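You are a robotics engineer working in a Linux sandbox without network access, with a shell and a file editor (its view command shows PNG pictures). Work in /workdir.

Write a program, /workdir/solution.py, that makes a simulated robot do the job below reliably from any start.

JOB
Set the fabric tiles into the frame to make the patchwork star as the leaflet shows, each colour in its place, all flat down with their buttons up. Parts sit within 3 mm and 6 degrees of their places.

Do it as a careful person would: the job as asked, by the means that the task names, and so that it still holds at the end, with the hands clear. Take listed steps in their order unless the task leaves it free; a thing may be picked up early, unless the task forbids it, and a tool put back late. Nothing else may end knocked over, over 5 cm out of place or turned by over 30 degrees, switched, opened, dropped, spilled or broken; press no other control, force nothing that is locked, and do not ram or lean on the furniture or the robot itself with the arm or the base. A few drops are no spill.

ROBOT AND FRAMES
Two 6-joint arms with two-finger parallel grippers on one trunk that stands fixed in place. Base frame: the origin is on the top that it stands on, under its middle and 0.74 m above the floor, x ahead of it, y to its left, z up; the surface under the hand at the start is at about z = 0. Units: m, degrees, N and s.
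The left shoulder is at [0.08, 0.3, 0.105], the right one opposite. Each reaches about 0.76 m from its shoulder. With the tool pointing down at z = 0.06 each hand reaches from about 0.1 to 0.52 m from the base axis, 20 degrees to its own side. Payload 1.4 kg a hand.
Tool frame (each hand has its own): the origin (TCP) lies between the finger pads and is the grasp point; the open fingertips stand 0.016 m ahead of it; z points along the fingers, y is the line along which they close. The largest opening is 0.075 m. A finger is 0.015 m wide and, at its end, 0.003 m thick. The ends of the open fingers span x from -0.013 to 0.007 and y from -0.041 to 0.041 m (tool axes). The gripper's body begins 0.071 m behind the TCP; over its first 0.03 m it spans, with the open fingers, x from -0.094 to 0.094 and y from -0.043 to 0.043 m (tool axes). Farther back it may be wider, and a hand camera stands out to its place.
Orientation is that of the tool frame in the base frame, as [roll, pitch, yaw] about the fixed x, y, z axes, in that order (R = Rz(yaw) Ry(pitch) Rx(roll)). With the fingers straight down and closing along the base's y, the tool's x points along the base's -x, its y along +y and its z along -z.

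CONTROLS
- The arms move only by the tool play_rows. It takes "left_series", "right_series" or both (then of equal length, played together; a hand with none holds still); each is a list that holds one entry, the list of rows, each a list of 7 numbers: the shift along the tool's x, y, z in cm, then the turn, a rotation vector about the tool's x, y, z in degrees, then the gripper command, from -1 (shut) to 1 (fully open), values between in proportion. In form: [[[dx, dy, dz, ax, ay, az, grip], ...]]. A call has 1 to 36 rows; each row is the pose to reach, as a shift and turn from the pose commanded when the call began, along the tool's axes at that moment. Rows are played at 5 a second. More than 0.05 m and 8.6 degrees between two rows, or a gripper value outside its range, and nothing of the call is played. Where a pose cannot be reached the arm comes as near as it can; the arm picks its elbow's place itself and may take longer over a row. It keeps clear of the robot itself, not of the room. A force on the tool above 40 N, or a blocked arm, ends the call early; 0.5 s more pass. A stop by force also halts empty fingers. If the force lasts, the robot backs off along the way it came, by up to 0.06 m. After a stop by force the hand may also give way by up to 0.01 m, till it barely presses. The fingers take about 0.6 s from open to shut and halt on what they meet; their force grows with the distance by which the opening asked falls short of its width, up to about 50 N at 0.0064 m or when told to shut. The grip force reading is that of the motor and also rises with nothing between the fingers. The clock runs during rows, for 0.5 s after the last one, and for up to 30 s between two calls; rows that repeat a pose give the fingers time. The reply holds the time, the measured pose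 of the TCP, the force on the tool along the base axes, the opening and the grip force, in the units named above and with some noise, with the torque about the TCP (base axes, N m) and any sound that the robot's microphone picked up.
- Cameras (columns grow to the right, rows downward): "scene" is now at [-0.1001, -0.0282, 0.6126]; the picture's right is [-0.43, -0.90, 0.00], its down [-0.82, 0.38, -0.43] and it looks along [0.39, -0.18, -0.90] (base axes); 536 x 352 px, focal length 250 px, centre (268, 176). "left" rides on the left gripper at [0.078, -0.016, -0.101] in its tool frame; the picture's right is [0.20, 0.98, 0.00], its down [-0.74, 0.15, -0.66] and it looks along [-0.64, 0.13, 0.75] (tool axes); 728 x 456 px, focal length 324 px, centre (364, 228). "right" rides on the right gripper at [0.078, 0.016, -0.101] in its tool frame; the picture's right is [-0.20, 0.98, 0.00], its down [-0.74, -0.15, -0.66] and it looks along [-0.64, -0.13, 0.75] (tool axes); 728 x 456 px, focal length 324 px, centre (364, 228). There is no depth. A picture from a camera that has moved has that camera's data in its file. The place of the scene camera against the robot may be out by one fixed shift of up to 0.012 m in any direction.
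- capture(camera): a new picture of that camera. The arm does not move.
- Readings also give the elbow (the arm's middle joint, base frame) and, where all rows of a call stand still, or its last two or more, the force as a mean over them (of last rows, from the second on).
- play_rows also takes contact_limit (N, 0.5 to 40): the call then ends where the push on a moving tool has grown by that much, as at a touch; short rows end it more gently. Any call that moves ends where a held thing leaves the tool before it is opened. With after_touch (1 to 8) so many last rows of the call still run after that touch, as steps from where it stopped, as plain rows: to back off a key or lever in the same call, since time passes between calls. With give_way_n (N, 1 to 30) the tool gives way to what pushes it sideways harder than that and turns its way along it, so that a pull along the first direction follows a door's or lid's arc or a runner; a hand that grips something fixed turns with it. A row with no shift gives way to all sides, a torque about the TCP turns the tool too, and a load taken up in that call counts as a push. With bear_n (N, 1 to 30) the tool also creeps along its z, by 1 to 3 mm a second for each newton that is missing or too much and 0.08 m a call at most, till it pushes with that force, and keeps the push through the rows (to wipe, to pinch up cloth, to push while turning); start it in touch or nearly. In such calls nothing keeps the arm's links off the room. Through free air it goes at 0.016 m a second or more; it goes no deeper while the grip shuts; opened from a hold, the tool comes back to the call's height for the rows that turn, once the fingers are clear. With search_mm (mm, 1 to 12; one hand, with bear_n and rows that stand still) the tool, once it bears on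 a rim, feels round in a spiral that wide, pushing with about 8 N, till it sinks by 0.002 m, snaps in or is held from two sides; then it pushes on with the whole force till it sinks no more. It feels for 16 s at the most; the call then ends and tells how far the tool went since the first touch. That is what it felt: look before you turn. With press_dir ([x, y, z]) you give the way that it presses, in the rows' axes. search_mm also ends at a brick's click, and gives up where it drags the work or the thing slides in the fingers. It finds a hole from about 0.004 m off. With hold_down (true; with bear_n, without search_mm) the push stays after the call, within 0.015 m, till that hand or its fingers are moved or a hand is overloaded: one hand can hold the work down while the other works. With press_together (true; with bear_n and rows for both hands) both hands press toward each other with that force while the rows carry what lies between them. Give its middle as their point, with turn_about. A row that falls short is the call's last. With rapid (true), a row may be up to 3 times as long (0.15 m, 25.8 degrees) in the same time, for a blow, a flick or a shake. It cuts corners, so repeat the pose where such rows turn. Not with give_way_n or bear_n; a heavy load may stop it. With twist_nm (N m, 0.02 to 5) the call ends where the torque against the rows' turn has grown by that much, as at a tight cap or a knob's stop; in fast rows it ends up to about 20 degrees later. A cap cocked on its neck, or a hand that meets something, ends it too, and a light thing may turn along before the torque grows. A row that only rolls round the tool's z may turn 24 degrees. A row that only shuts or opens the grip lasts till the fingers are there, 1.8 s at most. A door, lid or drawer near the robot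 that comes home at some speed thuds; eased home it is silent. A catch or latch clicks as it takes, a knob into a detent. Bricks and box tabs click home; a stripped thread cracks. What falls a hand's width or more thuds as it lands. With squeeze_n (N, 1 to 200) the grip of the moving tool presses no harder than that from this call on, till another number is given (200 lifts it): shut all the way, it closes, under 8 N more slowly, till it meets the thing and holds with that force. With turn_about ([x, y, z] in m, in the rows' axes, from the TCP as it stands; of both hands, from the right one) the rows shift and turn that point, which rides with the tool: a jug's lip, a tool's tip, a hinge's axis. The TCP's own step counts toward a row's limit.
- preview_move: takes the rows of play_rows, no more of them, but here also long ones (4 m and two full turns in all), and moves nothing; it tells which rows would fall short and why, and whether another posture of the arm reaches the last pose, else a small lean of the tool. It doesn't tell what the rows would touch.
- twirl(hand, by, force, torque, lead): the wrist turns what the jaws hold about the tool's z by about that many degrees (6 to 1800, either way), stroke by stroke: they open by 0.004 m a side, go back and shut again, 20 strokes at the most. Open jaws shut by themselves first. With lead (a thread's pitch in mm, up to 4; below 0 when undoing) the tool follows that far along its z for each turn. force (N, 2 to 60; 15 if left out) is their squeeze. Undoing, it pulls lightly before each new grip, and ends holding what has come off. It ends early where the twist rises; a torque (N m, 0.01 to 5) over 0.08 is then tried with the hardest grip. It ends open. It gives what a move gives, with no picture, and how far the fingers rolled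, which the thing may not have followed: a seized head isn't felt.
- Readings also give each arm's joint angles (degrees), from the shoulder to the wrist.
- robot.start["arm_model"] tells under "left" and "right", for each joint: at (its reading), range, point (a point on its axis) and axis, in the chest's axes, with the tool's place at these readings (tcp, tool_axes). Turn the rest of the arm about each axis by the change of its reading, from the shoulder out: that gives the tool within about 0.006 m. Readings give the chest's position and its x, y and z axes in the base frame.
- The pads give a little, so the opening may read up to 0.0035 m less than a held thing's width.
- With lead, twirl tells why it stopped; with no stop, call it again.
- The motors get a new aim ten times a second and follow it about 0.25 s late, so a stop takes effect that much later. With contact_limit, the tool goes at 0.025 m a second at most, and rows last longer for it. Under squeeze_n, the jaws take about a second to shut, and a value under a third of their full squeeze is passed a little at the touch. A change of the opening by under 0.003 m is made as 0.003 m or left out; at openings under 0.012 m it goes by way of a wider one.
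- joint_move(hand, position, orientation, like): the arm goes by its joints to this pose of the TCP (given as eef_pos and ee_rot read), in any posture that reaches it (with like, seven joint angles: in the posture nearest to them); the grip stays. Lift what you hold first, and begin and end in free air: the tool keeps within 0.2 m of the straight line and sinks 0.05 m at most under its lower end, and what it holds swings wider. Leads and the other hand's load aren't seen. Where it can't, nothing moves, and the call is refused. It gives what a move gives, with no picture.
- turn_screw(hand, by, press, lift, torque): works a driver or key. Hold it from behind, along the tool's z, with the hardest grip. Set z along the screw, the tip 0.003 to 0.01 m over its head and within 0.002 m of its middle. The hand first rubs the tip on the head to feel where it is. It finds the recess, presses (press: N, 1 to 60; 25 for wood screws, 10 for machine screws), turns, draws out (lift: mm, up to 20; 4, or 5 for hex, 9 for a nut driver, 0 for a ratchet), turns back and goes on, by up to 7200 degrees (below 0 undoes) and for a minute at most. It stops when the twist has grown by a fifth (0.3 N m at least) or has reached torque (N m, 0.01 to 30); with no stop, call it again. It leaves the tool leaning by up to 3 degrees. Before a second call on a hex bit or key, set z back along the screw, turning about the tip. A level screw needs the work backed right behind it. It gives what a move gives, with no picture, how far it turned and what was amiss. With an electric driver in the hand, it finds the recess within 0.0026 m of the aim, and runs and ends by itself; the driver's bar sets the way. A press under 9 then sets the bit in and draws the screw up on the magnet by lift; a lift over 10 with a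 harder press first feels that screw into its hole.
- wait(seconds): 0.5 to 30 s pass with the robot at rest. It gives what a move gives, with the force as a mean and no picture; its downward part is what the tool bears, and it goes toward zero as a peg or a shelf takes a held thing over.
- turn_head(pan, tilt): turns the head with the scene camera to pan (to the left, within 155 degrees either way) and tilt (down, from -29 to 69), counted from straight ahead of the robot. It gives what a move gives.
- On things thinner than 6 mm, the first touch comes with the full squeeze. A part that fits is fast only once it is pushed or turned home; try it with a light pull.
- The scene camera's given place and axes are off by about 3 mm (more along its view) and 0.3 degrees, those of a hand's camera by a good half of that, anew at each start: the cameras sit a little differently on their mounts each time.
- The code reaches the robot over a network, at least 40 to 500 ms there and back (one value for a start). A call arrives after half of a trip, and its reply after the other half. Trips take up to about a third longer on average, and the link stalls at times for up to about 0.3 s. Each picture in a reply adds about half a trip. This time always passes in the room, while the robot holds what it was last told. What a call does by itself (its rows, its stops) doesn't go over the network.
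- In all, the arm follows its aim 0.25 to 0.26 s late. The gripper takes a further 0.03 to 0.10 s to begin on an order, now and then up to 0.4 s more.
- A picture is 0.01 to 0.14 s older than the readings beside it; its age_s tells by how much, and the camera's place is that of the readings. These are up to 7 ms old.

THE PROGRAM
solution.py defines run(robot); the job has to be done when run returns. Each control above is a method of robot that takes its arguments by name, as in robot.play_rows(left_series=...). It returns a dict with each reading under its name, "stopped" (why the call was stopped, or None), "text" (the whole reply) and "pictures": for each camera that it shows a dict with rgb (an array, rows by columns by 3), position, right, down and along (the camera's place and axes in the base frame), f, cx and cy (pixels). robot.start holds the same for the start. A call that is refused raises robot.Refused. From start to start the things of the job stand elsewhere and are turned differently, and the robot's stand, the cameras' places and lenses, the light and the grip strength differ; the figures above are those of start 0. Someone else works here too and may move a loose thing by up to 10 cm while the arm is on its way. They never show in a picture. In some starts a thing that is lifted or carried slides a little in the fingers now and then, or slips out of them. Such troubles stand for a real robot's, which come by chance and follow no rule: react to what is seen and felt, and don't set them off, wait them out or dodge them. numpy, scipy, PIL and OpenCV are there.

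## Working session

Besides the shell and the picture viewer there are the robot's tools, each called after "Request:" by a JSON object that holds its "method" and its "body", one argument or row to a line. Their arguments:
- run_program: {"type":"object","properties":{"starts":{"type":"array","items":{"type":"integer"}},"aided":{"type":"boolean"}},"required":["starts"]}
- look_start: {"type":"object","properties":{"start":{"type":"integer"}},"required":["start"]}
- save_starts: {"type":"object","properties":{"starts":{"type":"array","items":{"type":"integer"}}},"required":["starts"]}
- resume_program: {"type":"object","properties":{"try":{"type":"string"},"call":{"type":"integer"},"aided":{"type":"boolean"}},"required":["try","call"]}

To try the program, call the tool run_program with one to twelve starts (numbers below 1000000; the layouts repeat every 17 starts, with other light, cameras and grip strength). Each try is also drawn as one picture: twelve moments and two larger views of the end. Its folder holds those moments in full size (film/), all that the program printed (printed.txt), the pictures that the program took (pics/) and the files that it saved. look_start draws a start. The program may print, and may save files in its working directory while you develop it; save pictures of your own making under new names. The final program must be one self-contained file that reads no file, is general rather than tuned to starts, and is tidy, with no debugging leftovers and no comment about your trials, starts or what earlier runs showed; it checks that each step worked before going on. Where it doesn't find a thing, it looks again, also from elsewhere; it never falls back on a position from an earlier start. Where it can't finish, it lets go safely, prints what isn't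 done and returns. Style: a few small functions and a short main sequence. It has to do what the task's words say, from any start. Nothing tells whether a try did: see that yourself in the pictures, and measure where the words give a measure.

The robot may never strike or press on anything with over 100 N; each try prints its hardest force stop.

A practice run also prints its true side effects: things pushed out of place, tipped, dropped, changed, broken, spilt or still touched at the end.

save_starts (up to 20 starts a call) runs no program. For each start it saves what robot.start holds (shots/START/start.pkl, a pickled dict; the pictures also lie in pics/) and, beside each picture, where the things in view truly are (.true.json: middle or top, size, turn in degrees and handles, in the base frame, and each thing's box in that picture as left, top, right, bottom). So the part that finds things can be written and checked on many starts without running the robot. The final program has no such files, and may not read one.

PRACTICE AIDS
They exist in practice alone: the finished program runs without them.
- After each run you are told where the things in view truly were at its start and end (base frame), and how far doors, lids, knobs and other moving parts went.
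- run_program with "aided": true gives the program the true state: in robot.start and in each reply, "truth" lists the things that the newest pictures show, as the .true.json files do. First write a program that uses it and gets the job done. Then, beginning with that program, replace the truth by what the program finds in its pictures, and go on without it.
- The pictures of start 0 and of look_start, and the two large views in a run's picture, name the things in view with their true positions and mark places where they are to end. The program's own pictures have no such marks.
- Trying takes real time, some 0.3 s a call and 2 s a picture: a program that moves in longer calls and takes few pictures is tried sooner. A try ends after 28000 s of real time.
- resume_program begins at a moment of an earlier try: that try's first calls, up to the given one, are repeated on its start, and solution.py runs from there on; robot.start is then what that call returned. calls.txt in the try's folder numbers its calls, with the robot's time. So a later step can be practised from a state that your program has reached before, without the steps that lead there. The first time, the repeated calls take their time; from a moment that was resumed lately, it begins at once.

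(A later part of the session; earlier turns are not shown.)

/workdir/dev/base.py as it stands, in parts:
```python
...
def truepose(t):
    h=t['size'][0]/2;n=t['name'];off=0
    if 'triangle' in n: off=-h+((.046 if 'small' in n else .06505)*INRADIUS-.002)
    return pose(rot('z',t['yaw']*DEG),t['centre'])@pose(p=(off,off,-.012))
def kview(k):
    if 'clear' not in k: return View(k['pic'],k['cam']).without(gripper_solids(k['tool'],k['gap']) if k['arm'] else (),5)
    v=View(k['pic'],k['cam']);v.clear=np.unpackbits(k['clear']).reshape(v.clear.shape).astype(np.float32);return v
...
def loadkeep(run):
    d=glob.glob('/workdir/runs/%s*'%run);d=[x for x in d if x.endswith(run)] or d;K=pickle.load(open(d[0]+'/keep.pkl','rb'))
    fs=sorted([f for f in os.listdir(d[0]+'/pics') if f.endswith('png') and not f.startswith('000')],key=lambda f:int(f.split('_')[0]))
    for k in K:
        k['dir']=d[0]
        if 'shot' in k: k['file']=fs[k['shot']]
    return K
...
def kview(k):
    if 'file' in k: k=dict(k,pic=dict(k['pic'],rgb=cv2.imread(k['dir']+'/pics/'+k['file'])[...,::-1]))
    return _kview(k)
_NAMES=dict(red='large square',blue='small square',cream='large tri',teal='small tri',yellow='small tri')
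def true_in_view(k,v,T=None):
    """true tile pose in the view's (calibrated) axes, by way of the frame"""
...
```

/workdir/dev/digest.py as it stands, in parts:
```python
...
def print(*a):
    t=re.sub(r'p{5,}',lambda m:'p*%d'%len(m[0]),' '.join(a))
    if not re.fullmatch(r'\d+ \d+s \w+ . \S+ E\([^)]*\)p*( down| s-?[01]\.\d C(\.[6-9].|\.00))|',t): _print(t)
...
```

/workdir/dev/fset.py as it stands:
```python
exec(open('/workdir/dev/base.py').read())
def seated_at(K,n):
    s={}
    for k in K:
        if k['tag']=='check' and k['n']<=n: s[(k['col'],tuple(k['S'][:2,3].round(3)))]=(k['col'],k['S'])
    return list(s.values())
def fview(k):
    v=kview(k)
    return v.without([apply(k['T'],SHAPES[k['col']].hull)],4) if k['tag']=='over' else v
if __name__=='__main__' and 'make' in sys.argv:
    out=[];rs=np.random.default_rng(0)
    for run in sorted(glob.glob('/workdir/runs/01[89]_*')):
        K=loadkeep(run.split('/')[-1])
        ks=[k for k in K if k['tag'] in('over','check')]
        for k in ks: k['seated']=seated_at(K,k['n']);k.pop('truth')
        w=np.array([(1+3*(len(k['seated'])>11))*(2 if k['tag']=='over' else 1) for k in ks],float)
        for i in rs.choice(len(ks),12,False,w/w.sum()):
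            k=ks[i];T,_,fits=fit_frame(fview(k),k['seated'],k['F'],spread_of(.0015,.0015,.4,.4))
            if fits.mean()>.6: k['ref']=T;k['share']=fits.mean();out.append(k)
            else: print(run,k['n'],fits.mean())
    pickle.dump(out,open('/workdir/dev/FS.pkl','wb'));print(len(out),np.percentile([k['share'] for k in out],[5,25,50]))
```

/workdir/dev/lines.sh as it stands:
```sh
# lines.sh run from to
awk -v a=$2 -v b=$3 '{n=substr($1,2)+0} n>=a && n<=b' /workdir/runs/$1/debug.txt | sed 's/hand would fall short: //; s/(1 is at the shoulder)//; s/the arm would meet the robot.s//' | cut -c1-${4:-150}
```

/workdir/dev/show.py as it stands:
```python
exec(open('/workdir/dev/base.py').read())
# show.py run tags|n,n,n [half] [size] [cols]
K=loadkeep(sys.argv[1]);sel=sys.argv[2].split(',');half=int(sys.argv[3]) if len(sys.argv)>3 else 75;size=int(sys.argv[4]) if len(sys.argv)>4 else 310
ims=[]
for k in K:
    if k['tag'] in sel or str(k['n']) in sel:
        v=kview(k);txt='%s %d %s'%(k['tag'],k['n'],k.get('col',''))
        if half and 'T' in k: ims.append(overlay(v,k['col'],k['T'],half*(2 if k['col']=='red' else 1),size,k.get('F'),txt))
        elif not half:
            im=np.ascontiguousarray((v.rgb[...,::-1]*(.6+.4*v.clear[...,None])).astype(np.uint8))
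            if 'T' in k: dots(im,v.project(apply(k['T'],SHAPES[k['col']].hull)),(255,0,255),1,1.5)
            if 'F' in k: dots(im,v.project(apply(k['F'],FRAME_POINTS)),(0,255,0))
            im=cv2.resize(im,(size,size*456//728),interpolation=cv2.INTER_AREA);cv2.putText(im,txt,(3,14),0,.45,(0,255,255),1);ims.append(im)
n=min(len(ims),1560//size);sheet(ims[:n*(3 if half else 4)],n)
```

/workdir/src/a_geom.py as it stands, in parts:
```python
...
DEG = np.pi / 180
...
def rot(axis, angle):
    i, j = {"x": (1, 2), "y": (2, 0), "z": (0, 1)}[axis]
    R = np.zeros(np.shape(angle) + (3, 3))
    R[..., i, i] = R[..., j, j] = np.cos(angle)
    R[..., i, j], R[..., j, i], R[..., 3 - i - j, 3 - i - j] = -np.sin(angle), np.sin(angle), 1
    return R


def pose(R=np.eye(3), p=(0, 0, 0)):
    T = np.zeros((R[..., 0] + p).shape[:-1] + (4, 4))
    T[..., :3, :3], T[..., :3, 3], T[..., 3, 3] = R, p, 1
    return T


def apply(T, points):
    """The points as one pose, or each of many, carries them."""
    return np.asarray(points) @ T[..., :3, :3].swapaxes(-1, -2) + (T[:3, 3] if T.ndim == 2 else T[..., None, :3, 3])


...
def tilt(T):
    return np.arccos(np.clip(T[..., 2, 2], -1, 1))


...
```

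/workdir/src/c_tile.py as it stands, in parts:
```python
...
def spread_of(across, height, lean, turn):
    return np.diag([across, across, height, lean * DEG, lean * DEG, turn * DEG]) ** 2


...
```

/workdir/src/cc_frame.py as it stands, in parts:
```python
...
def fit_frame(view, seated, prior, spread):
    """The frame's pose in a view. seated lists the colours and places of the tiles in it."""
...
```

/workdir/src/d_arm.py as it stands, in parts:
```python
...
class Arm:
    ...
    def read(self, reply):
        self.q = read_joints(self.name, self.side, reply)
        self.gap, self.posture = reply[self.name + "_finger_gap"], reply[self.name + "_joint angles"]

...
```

Request:
{"method": "run_program", "body": {
  "starts": [27,30,32,26,28],
  "aided": true
}}

```text
start 27: the program ran to its end; ended at 979 s after 637 calls; force stops 0; side effects: none; picture: runs/021_start27/film.png
truly, at the start (base frame, m): patchwork frame middle [0.27, 0.104, 0.009], turned 91.0 degrees; large square tile middle [0.455, 0.286, 0.02], turned 166.0 degrees; large triangle tile middle [0.506, 0.45, 0.02], turned 58.0 degrees; small triangle tile middle [0.185, 0.452, 0.016], turned -177.0 degrees; small triangle tile middle [0.316, 0.388, 0.02], turned -96.0 degrees; small square tile middle [0.335, 0.278, 0.02], turned 84.0 degrees; large triangle tile middle [0.4, 0.445, 0.02], turned 16.0 degrees; small triangle tile middle [0.195, 0.322, 0.018], turned -3.0 degrees; large triangle tile middle [0.475, -0.033, 0.017], turned 7.0 degrees; small triangle tile middle [0.16, -0.048, 0.012], turned -91.0 degrees; small triangle tile middle [0.317, -0.297, 0.02], turned -90.0 degrees; small square tile middle [0.423, -0.176, 0.02], turned -72.0 degrees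; large triangle tile middle [0.483, -0.3, 0.02], turned 68.0 degrees; small triangle tile middle [0.176, -0.231, 0.012], turned -14.0 degrees; small triangle tile middle [0.236, -0.293, 0.02], turned 69.0 degrees; small square tile middle [0.109, -0.109, 0.012], turned 72.0 degrees
truly, at the end (base frame, m): patchwork frame middle [0.27, 0.104, 0.009], turned 91.0 degrees; large square tile middle [0.27, 0.104, 0.022], turned 92.0 degrees; large triangle tile middle [0.267, 0.192, 0.022], turned 46.0 degrees; small triangle tile middle [0.297, 0.039, 0.022], turned -179.0 degrees; small triangle tile middle [0.294, 0.171, 0.022], turned 90.0 degrees; small square tile middle [0.337, 0.175, 0.022], turned 91.0 degrees; large triangle tile middle [0.183, 0.103, 0.022], turned 136.0 degrees; small triangle tile middle [0.336, 0.131, 0.022], turned -88.0 degrees; small triangle tile middle [0.203, 0.129, 0.022], turned -179.0 degrees; small square tile middle [0.2, 0.172, 0.022], turned 1.0 degrees; large triangle tile middle [0.358, 0.106, 0.022], turned -43.0 degrees; small triangle tile middle [0.242, 0.169, 0.022], turned 1.0 degrees; small triangle tile middle [0.336, 0.079, 0.022], turned 1.0 degrees; small square tile middle [0.202, 0.034, 0.022], turned -88.0 degrees; large triangle tile middle [0.271, 0.016, 0.022], turned -134.0 degrees; small triangle tile middle [0.205, 0.076, 0.022], turned 91.0 degrees
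The star is complete.

start 30: the program ran to its end; ended at 1001 s after 637 calls; force stops 0; side effects: none; picture: runs/021_start30/film.png
truly, at the start (base frame, m): patchwork frame middle [0.355, -0.018, 0.009], turned -6.0 degrees; large square tile middle [0.419, 0.183, 0.02], turned -162.0 degrees; large triangle tile middle [0.386, 0.409, 0.02], turned -173.0 degrees; small triangle tile middle [0.243, 0.267, 0.02], turned 74.0 degrees; small square tile middle [0.437, 0.329, 0.02], turned 171.0 degrees; large triangle tile middle [0.52, 0.277, 0.019], turned 175.0 degrees; small triangle tile middle [0.178, 0.23, 0.012], turned -57.0 degrees; small triangle tile middle [0.128, 0.146, 0.012], turned -141.0 degrees; small square tile middle [0.193, 0.333, 0.018], turned 0.0 degrees; large triangle tile middle [0.419, -0.218, 0.02], turned 159.0 degrees; small triangle tile middle [0.232, -0.201, 0.02], turned -41.0 degrees; small triangle tile middle [0.283, -0.383, 0.02], turned 106.0 degrees; small square tile middle [0.335, -0.29, 0.02], turned -91.0 degrees; large triangle tile middle [0.451, -0.345, 0.02], turned -47.0 degrees; small triangle tile middle [0.178, -0.313, 0.016], turned 40.0 degrees; small triangle tile middle [0.175, -0.124, 0.012], turned -71.0 degrees
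truly, at the end (base frame, m): patchwork frame middle [0.355, -0.018, 0.009], turned -5.0 degrees; large square tile middle [0.355, -0.017, 0.022], turned 175.0 degrees; large triangle tile middle [0.362, 0.07, 0.022], turned 40.0 degrees; small triangle tile middle [0.374, -0.086, 0.022], turned 174.0 degrees; small triangle tile middle [0.388, 0.046, 0.022], turned 85.0 degrees; small square tile middle [0.293, 0.058, 0.022], turned 85.0 degrees; large triangle tile middle [0.267, -0.011, 0.022], turned 130.0 degrees; small triangle tile middle [0.423, 0.001, 0.022], turned -95.0 degrees; small triangle tile middle [0.292, 0.013, 0.022], turned 174.0 degrees; small square tile middle [0.43, 0.044, 0.022], turned 175.0 degrees; large triangle tile middle [0.443, -0.026, 0.022], turned -50.0 degrees; small triangle tile middle [0.287, -0.038, 0.022], turned 85.0 degrees; small triangle tile middle [0.418, -0.049, 0.022], turned -5.0 degrees; small square tile middle [0.279, -0.08, 0.022], turned -5.0 degrees; large triangle tile middle [0.346, -0.105, 0.022], turned -140.0 degrees; small triangle tile middle [0.335, 0.05, 0.022], turned -5.0 degrees
The star is complete.

start 32: the program ran to its end; ended at 1042 s after 698 calls; force stops 0; side effects: none; picture: runs/021_start32/film.png
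truly, at the start (base frame, m): patchwork frame middle [0.322, -0.213, 0.009], turned -89.0 degrees; large square tile middle [0.445, 0.01, 0.02], turned -84.0 degrees; large triangle tile middle [0.531, 0.139, 0.018], turned -135.0 degrees; small triangle tile middle [0.309, 0.167, 0.02], turned -25.0 degrees; small triangle tile middle [0.129, 0.096, 0.012], turned 13.0 degrees; small square tile middle [0.323, -0.055, 0.02], turned -101.0 degrees; large triangle tile middle [0.385, 0.199, 0.02], turned -8.0 degrees; small triangle tile middle [0.147, -0.022, 0.012], turned 127.0 degrees; small triangle tile middle [0.035, 0.09, 0.012], turned -157.0 degrees; small square tile middle [0.236, 0.126, 0.02], turned 40.0 degrees; large triangle tile middle [0.452, -0.389, 0.02], turned 75.0 degrees; small triangle tile middle [0.112, -0.52, 0.012], turned -77.0 degrees; small triangle tile middle [0.317, -0.597, 0.02], turned -90.0 degrees; small square tile middle [0.331, -0.518, 0.02], turned -142.0 degrees; large triangle tile middle [0.432, -0.543, 0.02], turned -127.0 degrees; small triangle tile middle [0.187, -0.484, 0.016], turned -164.0 degrees
truly, at the end (base frame, m): patchwork frame middle [0.322, -0.213, 0.009], turned -89.0 degrees; large square tile middle [0.322, -0.213, 0.022], turned -88.0 degrees; large triangle tile middle [0.323, -0.301, 0.022], turned -134.0 degrees; small triangle tile middle [0.348, -0.278, 0.027], turned -180.0 degrees; small triangle tile middle [0.387, -0.238, 0.025], turned 3.0 degrees; small square tile middle [0.392, -0.281, 0.022], turned -177.0 degrees; large triangle tile middle [0.404, -0.211, 0.028], turned -44.0 degrees; small triangle tile middle [0.294, -0.148, 0.025], turned 2.0 degrees; small triangle tile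 middle [0.345, -0.148, 0.027], turned 91.0 degrees; small square tile middle [0.39, -0.143, 0.022], turned 91.0 degrees; large triangle tile middle [0.317, -0.126, 0.025], turned 46.0 degrees; small triangle tile middle [0.385, -0.185, 0.025], turned -90.0 degrees; small triangle tile middle [0.297, -0.278, 0.025], turned -87.0 degrees; small square tile middle [0.254, -0.283, 0.022], turned -89.0 degrees; large triangle tile middle [0.234, -0.215, 0.022], turned 136.0 degrees; small triangle tile middle [0.257, -0.239, 0.022], turned 91.0 degrees
The star is complete.

start 26: the program ran to its end; ended at 929 s after 613 calls; force stops 0; side effects: none; picture: runs/021_start26/film.png
truly, at the start (base frame, m): patchwork frame middle [0.261, -0.201, 0.009], turned -100.0 degrees; large square tile middle [0.445, 0.01, 0.02], turned -84.0 degrees; large triangle tile middle [0.524, 0.111, 0.019], turned 44.0 degrees; small triangle tile middle [0.305, 0.03, 0.02], turned 72.0 degrees; small triangle tile middle [0.285, 0.101, 0.02], turned -93.0 degrees; small square tile middle [0.51, 0.235, 0.019], turned -125.0 degrees; large triangle tile middle [0.397, 0.129, 0.02], turned -126.0 degrees; small triangle tile middle [0.232, -0.032, 0.02], turned 24.0 degrees; small triangle tile middle [0.19, 0.172, 0.016], turned 167.0 degrees; small square tile middle [0.129, 0.069, 0.012], turned 130.0 degrees; large triangle tile middle [0.424, -0.379, 0.02], turned 138.0 degrees; small triangle tile middle [0.304, -0.392, 0.02], turned -85.0 degrees; small triangle tile middle [0.256, -0.599, 0.02], turned 105.0 degrees; small square tile middle [0.386, -0.59, 0.02], turned -153.0 degrees; large triangle tile middle [0.333, -0.478, 0.02], turned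 -171.0 degrees; small square tile middle [0.116, -0.462, 0.012], turned 94.0 degrees
truly, at the end (base frame, m): patchwork frame middle [0.261, -0.201, 0.009], turned -100.0 degrees; large square tile middle [0.261, -0.2, 0.022], turned -10.0 degrees; large triangle tile middle [0.246, -0.287, 0.022], turned -144.0 degrees; small triangle tile middle [0.246, -0.132, 0.022], turned -9.0 degrees; small triangle tile middle [0.321, -0.238, 0.022], turned -9.0 degrees; small square tile middle [0.205, -0.121, 0.022], turned 170.0 degrees; large triangle tile middle [0.278, -0.114, 0.022], turned 35.0 degrees; small triangle tile middle [0.274, -0.27, 0.022], turned 171.0 degrees; small triangle tile middle [0.296, -0.141, 0.022], turned 80.0 degrees; small square tile middle [0.34, -0.145, 0.022], turned 80.0 degrees; large triangle tile middle [0.347, -0.216, 0.022], turned -55.0 degrees; small triangle tile middle [0.192, -0.215, 0.022], turned 80.0 degrees; small triangle tile middle [0.2, -0.164, 0.022], turned 170.0 degrees; small square tile middle [0.317, -0.28, 0.022], turned -100.0 degrees; large triangle tile middle [0.175, -0.185, 0.022], turned 125.0 degrees; small triangle tile middle [0.33, -0.187, 0.022], turned -100.0 degrees
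The star is complete.

start 28: the program ran to its end; ended at 998 s after 666 calls; force stops 0; side effects: none; picture: runs/021_start28/film.png
truly, at the start (base frame, m): patchwork frame middle [0.289, -0.203, 0.009], turned -95.0 degrees; large square tile middle [0.445, 0.01, 0.02], turned -84.0 degrees; large triangle tile middle [0.509, 0.127, 0.022], turned 107.0 degrees; small triangle tile middle [0.305, 0.174, 0.02], turned 18.0 degrees; small triangle tile middle [0.112, 0.036, 0.012], turned -85.0 degrees; small square tile middle [0.354, 0.056, 0.02], turned 60.0 degrees; large triangle tile middle [0.4, 0.198, 0.02], turned -36.0 degrees; small triangle tile middle [0.161, -0.027, 0.012], turned -136.0 degrees; small triangle tile middle [0.25, 0.019, 0.02], turned 29.0 degrees; small square tile middle [0.24, 0.085, 0.02], turned -85.0 degrees; large triangle tile middle [0.458, -0.21, 0.012], turned 160.0 degrees; small triangle tile middle [0.216, -0.592, 0.02], turned -161.0 degrees; small square tile middle [0.428, -0.459, 0.02], turned 65.0 degrees; large triangle tile middle [0.523, -0.484, 0.019], turned 90.0 degrees; small triangle tile middle [0.186, -0.481, 0.016], turned -176.0 degrees; small triangle tile middle [0.126, -0.582, 0.012], turned -141.0 degrees
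truly, at the end (base frame, m): patchwork frame middle [0.288, -0.203, 0.009], turned -96.0 degrees; large square tile middle [0.288, -0.202, 0.022], turned -5.0 degrees; large triangle tile middle [0.295, -0.115, 0.022], turned 40.0 degrees; small triangle tile middle [0.269, -0.135, 0.022], turned -5.0 degrees; small triangle tile middle [0.225, -0.171, 0.022], turned 175.0 degrees; small square tile middle [0.363, -0.141, 0.022], turned 85.0 degrees; large triangle tile middle [0.375, -0.211, 0.022], turned -50.0 degrees; small triangle tile middle [0.307, -0.271, 0.022], turned 175.0 degrees; small triangle tile middle [0.351, -0.235, 0.022], turned -5.0 degrees; small square tile middle [0.35, -0.277, 0.022], turned -96.0 degrees; large triangle tile middle [0.279, -0.29, 0.022], turned -140.0 degrees; small triangle tile middle [0.356, -0.184, 0.022], turned -95.0 degrees; small triangle tile middle [0.256, -0.266, 0.022], turned -95.0 degrees; small square tile middle [0.226, -0.128, 0.022], turned 175.0 degrees; large triangle tile middle [0.2, -0.193, 0.022], turned 130.0 degrees; small triangle tile middle [0.219, -0.223, 0.022], turned 85.0 degrees
The star is complete.
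```

```bash
cd /workdir && python3 dev/digest.py '021_*' | cut -c1-170 | head -70
```

```text
## /workdir/runs/021_start26
 FRAME
521 794s blue r 0.12,0.07 E(41 .95 1) s0.8 W.66 C.89
579 882s blue r 0.11,-0.46 E(41 .96 2) s-0.3 C.96 C.69 C.95
## /workdir/runs/021_start27
 FRAME
42 60s red l 0.45,0.29 E(70 .93 1) X54:['stopped in row 20 (left hand): the held thi T54:stopped in row 20 (left hand): the held th
90 129s teal l 0.2,0.31 E(11 .66 18|25 .84 23) X113:the arm would meet the robot's body; short by T113:a pose was out of reach
118 173s teal l 0.2,0.31 E(7 .60 10|24 .83 24)p*8 down
276 414s yellow r 0.23,-0.29 E(28 .90 2) s-2.4 C.81
438 672s cream l 0.11,0.02
443 682s cream r 0.52,-0.08
476 735s cream l 0.08,0.11
479 742s cream l 0.11,0.08
482 745s cream r 0.16,-0.03
598 926s blue l 0.21,0.38 E(42 .93 1) s0.3 C.85 C.97 C.87 C.98
## /workdir/runs/021_start28
 FRAME
446 680s cream r 0.26,0. E(56 1.00 2) W.58 s0.6 W.55 C.75
630 950s blue r 0.3,-0.41 E(37 .81 1) s0.5 C.80 C.92 C.74
## /workdir/runs/021_start30
 FRAME
89 134s teal r 0.17,-0.32 E(21 .67 10|22 .68 12|3 .49 103) T102:the tile isn't where it was
107 175s teal r 0.17,-0.32 E(31 1.00 1) X116:the arm would meet the robot's body; short by T116:a pose was out of reach
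121 193s teal r 0.17,-0.32 E(29 1.00 0)pppp air s2.4 C.77
589 926s blue r 0.21,-0.39 E(43 .92 11|42 .91 11) s0.2 C.77 C.77 C.80 C.73 C.62
## /workdir/runs/021_start32
 FRAME
220 327s yellow r 0.12,0.08 E(24 .84 0) s4.8 s-1.1 C.87
312 467s yellow r 0.28,-0.6 E(23 .86 3) T325:the fingers hold only the button's rim
508 759s cream r 0.31,0.04 E(55 .94 0) s5.0 s-0.7 W.56 C.85
542 810s cream l 0.4,0.17
547 818s cream r 0.43,-0.54 E(59 .90 1) SLIP s-0.0 C.76
580 867s blue r 0.24,0.11 E(34 .82 1) W.57 W.42 W.46 s1.4 W.54 C.88
605 906s blue r 0.32,-0.06 E(35 .81 0) W.48 W.39 SLIP W.45 W.34 s2.6 W.66 C.86
635 951s blue r 0.2,-0.63 E(38 .85 1) SLIP W.57 W.44 s0.9 C.85
662 993s blue r 0.31,-0.52 E(36 .80 2) SLIP W.56 W.56 W.54 s0.9 W.49 C.82 C.86 C.74
```

```bash
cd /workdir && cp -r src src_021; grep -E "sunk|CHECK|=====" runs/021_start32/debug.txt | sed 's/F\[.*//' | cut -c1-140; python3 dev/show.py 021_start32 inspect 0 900
```

```text
[42 60] ===== red right [0.45 0.   0.02]
[59 88] sunk -1.7 vs true [0. 0. 0.] yaw -1 tilt 0/0 
[65 94] CHECK 0.93 0.81 57 [ 0.24  0.46  0.18  0.36 -0.66  0.48] vs true [0. 0. 0.] yaw -1 tilt 0/0 
[68 98] ===== teal left [0.3  0.15 0.02]
[90 130] ===== teal right [0.28 0.03 0.01]
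[111 168] sunk -1.5 vs true [ 3.   1.8 -6. ] yaw -1 tilt 0/1 
[117 174] CHECK 0.77 0.87 36 [ 1.67  0.12  0.05  8.22 -8.12 -0.34] vs true [ 1.  -0.4 -5. ] yaw 1 tilt 0/14 
[117 174] ===== teal right [ 0.16 -0.03  0.02]
[136 208] sunk -1.4 vs true [ 2.9  0.3 -6. ] yaw -2 tilt 0/1 
[142 213] CHECK 0.78 0.73 30 [ 0.12  0.14  0.06  0.46  8.9  -0.1 ] vs true [ 0.7  0.6 -3. ] yaw -1 tilt 0/11 
[154 229] ===== teal right [ 0.1  -0.51  0.02]
[171 258] sunk -0.5 vs true [ 3.2 -3.  -6. ] yaw -1 tilt 0/1 
[177 264] CHECK 0.72 0.70 25 [ 0.22 -0.96  0.03 -7.43  0.82  1.27] vs true [ 2.4 -1.  -3. ] yaw 1 tilt 0/11 
[180 267] ===== teal right [ 0.19 -0.49  0.02]
[211 317] sunk 0.8 vs true [-1.2 -2.  -4. ] yaw -1 tilt 0/1 
[217 323] CHECK 0.97 0.69 40 [ 0.02 -1.89 -0.06 -3.86  2.77 -0.01] vs true [-0.5 -1.1  0. ] yaw 0 tilt 0/0 
[220 327] ===== yellow right [0.12 0.08 0.02]
[238 358] sunk 4.8 vs true [-0.1 -0.5  0. ] yaw -1 tilt 0/1 
[246 371] sunk -1.1 vs true [ 1.2  0.3 -6. ] yaw 0 tilt 0/0 
[252 376] CHECK 0.87 0.52 26 [-1.46  1.45  0.09 -0.32  9.67 -0.55] vs true [ 1.4 -0.8 -3. ] yaw 0 tilt 0/11 
[252 376] ===== yellow right [ 0.37 -0.25  0.02]
[275 412] sunk -0.8 vs true [ 2.9  2.5 -6. ] yaw -1 tilt 0/1 
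[281 418] CHECK 0.91 0.59 33 [-0.29  1.33  0.11  0.54  8.22  0.53] vs true [ 1.2  0.4 -3. ] yaw -2 tilt 0/11 
[281 418] ===== yellow right [0.04 0.09 0.02]
[306 462] sunk -1.1 vs true [ 3.5 -1.1 -6. ] yaw -1 tilt 0/1 
[312 467] CHECK 0.68 0.59 20 [-1.73  0.05 -0.07  3.48 -2.29 -2.08] vs true [ 1.8  1.4 -5. ] yaw 0 tilt 0/14 
[312 467] ===== yellow right [ 0.28 -0.6   0.02]
[330 493] ===== yellow right [ 0.28 -0.6   0.02]
[349 523] sunk -0.9 vs true [ 0.5 -2.9 -6. ] yaw -1 tilt 0/1 
[355 528] CHECK 0.67 0.50 18 [-0.4   0.63  0.05 -1.13  6.49 -0.86] vs true [ 0.4 -1.2 -3. ] yaw -2 tilt 0/11 
[355 528] ===== yellow right [ 0.15 -0.4   0.02]
[378 567] sunk 0.4 vs true [-25.3 -27.   -3. ] yaw 179 tilt 0/11 
[384 573] CHECK 0.78 0.65 27 [-0.06  0.13 -0.14  1.62  2.89 -1.76] vs true [-25.7 -26.8  -3. ] yaw 179 tilt 0/11 
[387 577] ===== cream left [0.53 0.15 0.02]
[418 629] ===== cream right [0.3  0.04 0.01]
[441 666] sunk 0.2 vs true [ 2.8  0.8 -5. ] yaw -1 tilt 0/0 
[447 672] CHECK 0.81 0.59 28 [ 0.12 -0.68 -0.18 -1.01  1.54  0.8 ] vs true [0.5 0.3 0. ] yaw 0 tilt 0/0 
[447 672] ===== cream right [ 0.48 -0.39  0.02]
[475 714] sunk -0.4 vs true [ 3.5  1.2 -6. ] yaw 0 tilt 0/0 
[481 719] CHECK 0.85 0.67 46 [-1.39  0.35  0.11 -0.44  4.26 -0.42] vs true [ 3.5  0.7 -3. ] yaw 0 tilt 0/7 
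[481 719] ===== cream left [0.38 0.2  0.02]
[508 759] ===== cream right [0.31 0.04 0.01]
[528 792] sunk 5.0 vs true [ 0.2 -0.5 -1. ] yaw 0 tilt 0/1 
[536 805] sunk -0.7 vs true [ 3.2 -0.5 -6. ] yaw 0 tilt 0/0 
[542 810] CHECK 0.85 0.76 50 [-2.33 -0.42  0.12  1.2  -2.05 -0.57] vs true [ 5.7 -0.5 -6. ] yaw 0 tilt 0/1 
[542 810] ===== cream left [0.4  0.17 0.02]
[547 818] ===== cream right [ 0.43 -0.54  0.02]
[571 858] sunk -0.0 vs true [0.8 0.5 0. ] yaw -0 tilt 0/0 
[577 863] CHECK 0.76 0.58 32 [-0.8   0.28 -0.22  0.31  1.36  0.01] vs true [0.3 0.5 0. ] yaw -0 tilt 0/0 
[580 867] ===== blue right [0.24 0.11 0.02]
[599 901] sunk 1.4 vs true [-0.6 -0.2  0. ] yaw 0 tilt 0/0 
[605 906] CHECK 0.88 0.75 35 [ 0.63 -0.44  0.05  0.39 -0.53 -0.04] vs true [-0.2  0.2  0. ] yaw 0 tilt 0/0 
[605 906] ===== blue right [ 0.32 -0.06  0.02]
[629 946] sunk 2.6 vs true [-0.2 -0.4  0. ] yaw -2 tilt 0/1 
[635 951] CHECK 0.86 0.74 39 [-0.11  0.43 -0.14  1.6  -0.11  1.5 ] vs true [0.2 0.2 0. ] yaw -2 tilt 0/0 
[635 951] ===== blue right [ 0.2  -0.63  0.02]
[656 987] sunk 0.9 vs true [-137.8   -2.6    0. ] yaw -0 tilt 0/0 
[662 993] CHECK 0.85 0.77 39 [-0.14 -0.7  -0.11 -1.62 -0.81  0.29] vs true [-138.2   -2.2    0. ] yaw 0 tilt 0/0 
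[662 993] ===== blue right [ 0.31 -0.52  0.02]
[681 1024] sunk 0.9 vs true [0.6 0.2 0. ] yaw -0 tilt 0/0 
[687 1029] CHECK 0.82 0.75 36 [-0.24 -0.11 -0.12  0.44  1.98  0.21] vs true [ 0.2 -0.2  0. ] yaw 0 tilt 0/0 
[693 1035] CHECK 0.86 0.73 50 [-2.14 -0.52  0.12  0.85 -2.36 -0.85] vs true [ 5.7 -0.5 -6. ] yaw 0 tilt 0/1 
[696 1038] CHECK 0.74 0.64 24 [-2.09 -1.51  0.06 -8.85 -0.1  -0.86] vs true [ 2.4 -1.  -3. ] yaw 1 tilt 0/11 
```

View /workdir/v/a.png

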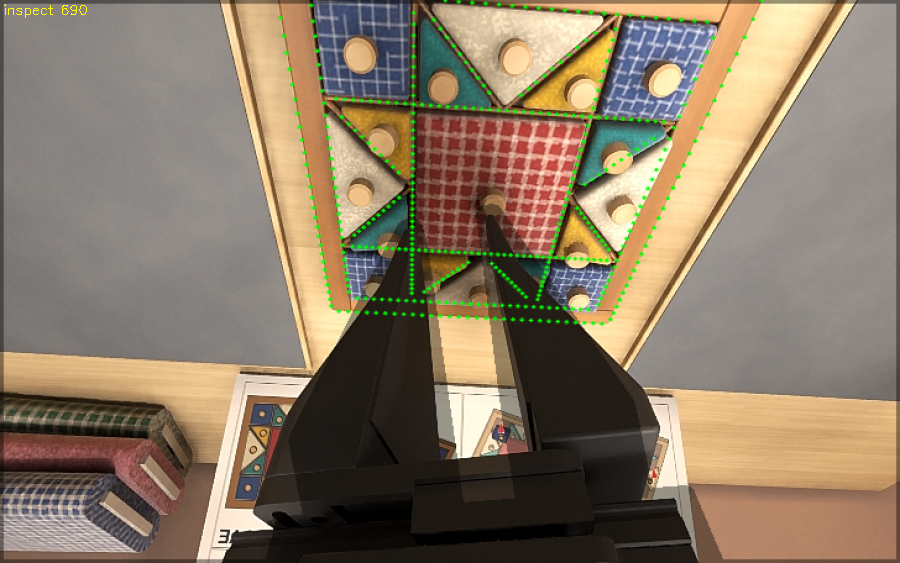

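```bash
cd /workdir && sh dev/lines.sh 021_start32 45 59 150; sh dev/lines.sh 021_start32 93 111 150; cat > /tmp/t.py <<'EOF'
exec(open('/workdir/dev/base.py').read())
K=loadkeep(sys.argv[1]);last=None
for k,nx in zip(K,K[1:]):
    if k['tag']=='shut': sh=k
    if k['tag']=='over' and nx['tag']!='over':
        v=kview(k);r=true_in_view(k,v);top=lambda T:apply(inv(k['tool'])@T,[0,0,.012])*1000
        print(k['n'],k['col'],k['side'],'lean %.0f'%(180-tilt(k['prior'])/DEG),'prior0',apply(sh['prior'],[0,0,.012])*1000,'est',top(k['T']),'true',top(r[0]) if r else None,'cam',(inv(k['tool'])@k['cam'])[:3,3]*1000)
EOF
OMP_NUM_THREADS=1 python3 /tmp/t.py 021_start32
```

```text
[45 64] examine ['47 0.95 0.65 1'] vs true [-2.7 -7.8  1.5] yaw -2 tilt 1/0
[46 64] grasp 10.0 [ 39.95  52.23 -43.94 -22.49  -1.41  -1.22] 0.06917313506466613 -105.0
[49 69] refit 0.96 0.76 vs true [-1.8 -4.8  2. ] yaw -2 tilt 1/0
[49 69] align [-2.94  3.36  1.87  0.06 -0.62 -0.44] [ 0.4  -1.89  0.6  -0.47 -0.57  0.52]
[51 71] refit 0.92 0.78 vs true [-1.8 -4.9  2.2] yaw -1 tilt 1/0
[51 71] align [-0.91 -0.28 -0.1   0.02 -0.36 -0.25] [ 0.39 -2.22  1.31 -1.16 -0.63  0.65]
[52 75] touch 26.2 got 20.4 [-1.23  0.18 -5.62  0.   -0.39 -0.31] [8.0, 7.7, 3.2]
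[55 77] load 0.63 0.73 30 [ 2.04 -0.72 -0.02] [ 0.03  0.15 -0.11] 0.013
[55 77] seat 0 0.40464987310438 [ 20.66   1.31  30.64 -44.88   0.89  13.25]
[58 85] load 0.85 0.68 50 [2.68 0.1  0.6 ] [-0.01  0.61 -1.35] 0.013
[58 85] load 0.79 0.73 48 [1.81 0.8  2.65] [-0.24 -0.48 -1.85] 0.013
[58 85] frame 0.96 of 203, 0.80 [-1.51 -0.53 -0.05  0.05 -0.2  -0.1 ] 
[58 85] align [ 0.29 -0.25  5.58  0.19 -0.98  0.88] [ 0.25  0.35  0.78 -0.49 -0.51  0.95]
[59 88] touch 23.1 got 15.3 [-0.08 -0.76 -7.99  0.19 -0.07 -0.91] [-0.1, 0.0, 9.1]
[59 88] sunk -1.7 vs true [0. 0. 0.] yaw -1 tilt 0/0 F[0.322, -0.213] -89.0
[95 140] examine ['31 0.94 0.68 1'] vs true [-3.2 -0.  -4.2] yaw -1 tilt 2/0
[96 140] grasp -0.0 [ 62.5   36.27 -13.89 -24.39   0.57  63.57] 0.0708786877791224 -14.99999999999999
[99 145] refit 0.93 0.74 vs true [-5.2 -0.5 -0. ] yaw -2 tilt 1/0
[99 145] align [-1.66  1.61  2.31  0.23  0.42 -0.29] [ 0.51  1.4   0.47 -0.44 -0.89  0.54]
[101 148] refit 0.95 0.72 vs true [-5.  -0.7  0.7] yaw -2 tilt 1/0
[101 148] align [-0.17 -0.32 -0.56  0.08 -0.09  0.03] [ 0.49  1.36  0.53 -0.58 -0.81  0.6 ]
[102 151] touch 25.0 got 18.2 [-0.04  0.69 -6.78  0.04  0.56 -0.27] [0.9, 1.8, 8.3]
[105 154] load 0.82 0.55 15 [-1.03 -0.43 -0.01] [ 0.02 -0.02 -0.35] 0.013
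[105 154] seat 3 0.05559961556921966 [  9.6   13.81  17.34 -34.07  -1.07  24.15]
[108 163] load 0.87 0.46 14 [-0.01  0.15 -0.03] [0.01 0.05 0.34] 0.013
[108 163] load 0.87 0.46 14 [ 0.32  0.17 -0.51] [ 0.05 -0.49  0.36] 0.013
[108 163] frame 0.89 of 290, 0.76 [-0.34  0.02 -0.64 -0.03 -0.05  0.04] 
[108 163] align [-0.67 -0.02  8.15  0.37 -0.18 -0.85] [ 0.45  0.75  0.83 -0.75 -0.68  0.67]
[110 165] load 0.90 0.46 15 [-0.    0.25 -0.03] [0.01 0.03 0.22] 0.013
[110 165] load 0.87 0.46 14 [ 0.38  0.24 -0.7 ] [ 0.03 -0.12  0.25] 0.013
[110 165] frame 0.91 of 279, 0.76 [-0.32  0.17 -0.34 -0.02 -0.07  0.03] 
[110 165] align [ 0.23 -0.08 -1.03  0.13  0.17  0.19] [ 0.46  0.78  0.56 -0.4  -0.82  0.52]
[111 168] touch 23.4 got 15.5 [ 1.01 -0.1  -7.85  0.35  0.17 -0.44] [-0.3, -0.9, 6.6]
[111 168] sunk -1.5 vs true [ 3.   1.8 -6. ] yaw -1 tilt 0/1 F[0.322, -0.213] -89.0
58 red -1 lean 10 prior0 [-1.57  0.   18.99] est [ 3.24 -0.68 19.54] true [ 2.3  -0.07 22.3 ] cam [  75.71   15.17 -100.02]
110 teal -1 lean 0 prior0 [-1.93  0.   19.14] est [-2.96 -0.19 19.09] true [-0.56 -0.05 15.01] cam [ 75.54  15.12 -99.26]
135 teal -1 lean 0 prior0 [-2.78  0.   20.27] est [-3.68 -0.66 20.19] true [-0.92  0.53 15.12] cam [ 75.56  15.12 -99.21]
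170 teal -1 lean 0 prior0 [-2.73  0.   20.43] est [-4.67 -0.76 20.26] true [-0.71 -0.   14.84] cam [ 75.31  15.1  -99.13]
210 teal -1 lean 11 prior0 [-3.88 -0.   20.54] est [-4.63 -0.43 20.4 ] true [-1.6   0.32 16.23] cam [ 75.39  15.12 -99.1 ]
245 yellow -1 lean 0 prior0 [-1.36  0.   20.43] est [-2.08 -0.21 20.3 ] true [-0.    0.16 15.91] cam [ 75.45  15.3  -98.96]
274 yellow -1 lean 5 prior0 [-2.05  0.   21.13] est [-6.48  0.62 20.95] true [-3.85 -0.34 15.7 ] cam [ 75.45  15.32 -98.97]
305 yellow -1 lean 5 prior0 [-1.61  0.   21.25] est [-2.97 -0.57 21.11] true [ 0.48  0.41 15.99] cam [ 75.42  15.31 -98.74]
348 yellow -1 lean 0 prior0 [-2.27  0.   20.81] est [-3.82  0.16 20.68] true [-0.64  0.45 15.22] cam [ 75.38  15.28 -98.74]
377 yellow -1 lean 5 prior0 [-3.8  -0.   21.06] est [-5.19 -0.72 20.92] true None cam [ 75.34  15.25 -98.92]
440 cream -1 lean 0 prior0 [-2.08  0.   20.81] est [-2.36 -0.4  20.52] true [-0.35 -0.12 15.39] cam [ 75.32  15.23 -98.95]
474 cream -1 lean 0 prior0 [-2.58 -0.   20.7 ] est [-3.71  0.43 20.53] true [-0.7   0.91 15.51] cam [ 75.29  15.2  -98.95]
535 cream -1 lean 0 prior0 [-4.54  0.   20.81] est [-8.26 -0.46 20.48] true [-5.31 -0.25 15.46] cam [ 75.28  15.19 -98.89]
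570 cream -1 lean 0 prior0 [-2.82  0.   20.91] est [-1.89 -0.17 15.98] true [-1.15 -0.07 16.49] cam [ 75.31  15.26 -98.87]
598 blue -1 lean 0 prior0 [-2.7   0.   20.81] est [-2.44  0.26 21.41] true [-1.53 -0.45 20.37] cam [ 75.29  15.28 -98.83]
627 blue -1 lean 1 prior0 [-1.8 -0.  20.7] est [-1.95 -0.29 17.93] true [-0.65  0.61 15.63] cam [ 75.23  15.33 -98.82]
655 blue -1 lean 1 prior0 [-2.79  0.   20.58] est [-3.24 -0.13 17.3 ] true None cam [ 75.12  15.24 -98.81]
680 blue -1 lean 1 prior0 [-2.99  0.   20.55] est [-3.25 -0.14 16.87] true [-3.13  0.32 15.55] cam [ 75.22  15.2  -98.84]
```

```bash
cd /workdir
cat > /tmp/t.py <<'EOF'
exec(open('/workdir/dev/fset.py').read())
out=[]
for run in sorted(glob.glob('/workdir/runs/01[89]_*')+glob.glob('/workdir/runs/02[01]_*'))[int(sys.argv[1])::2]:
  K=loadkeep(run.split('/')[-1])
  for k,nx in zip(K,K[1:]):
    if k['tag']=='shut': sh=k
    if k['tag']=='over' and nx['tag']!='over':
        fs=[t for t in k['truth'] if 'frame' in t['name']];ts=[t for t in k['truth'] if t['name'].startswith(_NAMES[k['col']])]
        F,_,fits=fit_frame(fview(k),seated_at(K,k['n']),k['F'],spread_of(.0015,.0015,.3,.3))
        if fits.mean()<.55 or not ts: continue
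        y=fs[0]['yaw']*DEG;y+=np.pi/2*round((np.arctan2(F[1,0],F[0,0])-y)/(np.pi/2));G=F@inv(pose(rot('z',y),[*fs[0]['centre'][:2],0]))
        t=min(ts,key=lambda t:norm((G@truepose(t)-k['T'])[:3,3]));X=G@truepose(t)
        if norm((X-k['T'])[:3,3])>.015: continue
        top=lambda k,T:apply(inv(k['tool'])@T,[0,0,.012])*1000
        out.append(dict(run=run[-11:].strip('/'),n=k['n'],col=k['col'],side=k['side'],lean=180-tilt(k['prior'])/DEG,shut=top(sh,sh['T']),est=top(k,k['T']),true=top(k,X),tilt=t['tilt']))
pickle.dump(out,open('/tmp/sl%s.pkl'%sys.argv[1],'wb'))
EOF
(OMP_NUM_THREADS=1 python3 /tmp/t.py 0 & OMP_NUM_THREADS=1 python3 /tmp/t.py 1; wait); cat > /tmp/t2.py <<'EOF'
import pickle,numpy as np
np.set_printoptions(precision=1,suppress=True,linewidth=170)
R=sum((pickle.load(open('/tmp/sl%d.pkl'%i,'rb')) for i in (0,1)),[]);meds={}
for r in R:
    g=[x['true'][2] for x in R if (x['run'],x['side'])==(r['run'],r['side'])];m=np.median(g);meds[r['run'][:3]+r['run'][9:],r['side']]=round(m,1)
    cam=np.array([78,-16*r['side'],-101.]);s=cam+(r['shut']-cam)*(m-cam[2])/(r['shut'][2]-cam[2]);r['d']=r['true']-s;r['ng']=len(g)
    if abs(r['d']).max()>2: print(r['run'],r['n'],r['col'],len(g),'lean %.0f'%r['lean'],r['d'],r['tilt'])
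print(np.sort(list(meds.values())))
for c in ('red','teal','yellow','cream','blue'):
    d=np.array([r['d'] for r in R if r['col']==c and r['ng']>3]);print(c,len(d),np.median(d,0),1.48*np.median(abs(d-np.median(d,0)),0))
for a,b in ((0,3),(3,8),(8,13),(13,30)):
    d=np.array([r['d'] for r in R if a<=r['lean']<b and r['ng']>3]);print(a,len(d),np.median(d,0))
EOF
python3 /tmp/t2.py
```

```text
019_start17 420 cream 15 lean 0 [-0.2 -0.3  4.4] 3
019_start20 297 yellow 10 lean 0 [ 0.  -0.7  2.3] 0
019_start20 404 cream 10 lean 0 [ 3.1 -0.3  0.2] 1
020_start27 234 teal 11 lean 0 [ 0.6 -0.3  3.9] 1
018_start12 533 blue 14 lean 5 [ 2.   0.1 -1. ] 0
019_start24 338 yellow 13 lean 4 [ 0.6 -0.   2.2] 1
019_start24 361 yellow 13 lean 5 [-0.  -0.3  2.5] 1
019_start24 524 cream 13 lean 0 [ 3.7 -1.4  0. ] 1
019_start24 766 blue 13 lean 6 [-0.2 -0.3  5. ] 2
021_start32 58 red 14 lean 10 [-0.3  0.2  6.7] 0
[15.6 15.8 16.4 16.7 16.8 16.8 16.8 16.9 16.9 17.3 17.4 17.5 17.5 17.6 17.7 17.7 17.8 17.9 18.1 18.1 18.2 18.5 18.5 18.6 18.7 18.7 18.7 18.7 18.8 18.8 19.  19.1 19.6
 19.7 19.8]
red 20 [0.9 0.2 0.1] [0.5 0.3 0.9]
teal 79 [0.2 0.1 0. ] [0.6 0.5 0.6]
yellow 68 [ 0.2 -0.  -0.1] [0.6 0.6 0.5]
cream 74 [ 0.5 -0.1  0. ] [0.7 0.5 0.3]
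blue 53 [ 0.2  0.2 -0. ] [0.7 0.6 0.6]
0 210 [ 0.4  0.1 -0.1]
3 57 [ 0.1 -0.   0.2]
8 17 [-0.2  0.2  0.6]
13 10 [ 0.1 -0.1  0.8]
```

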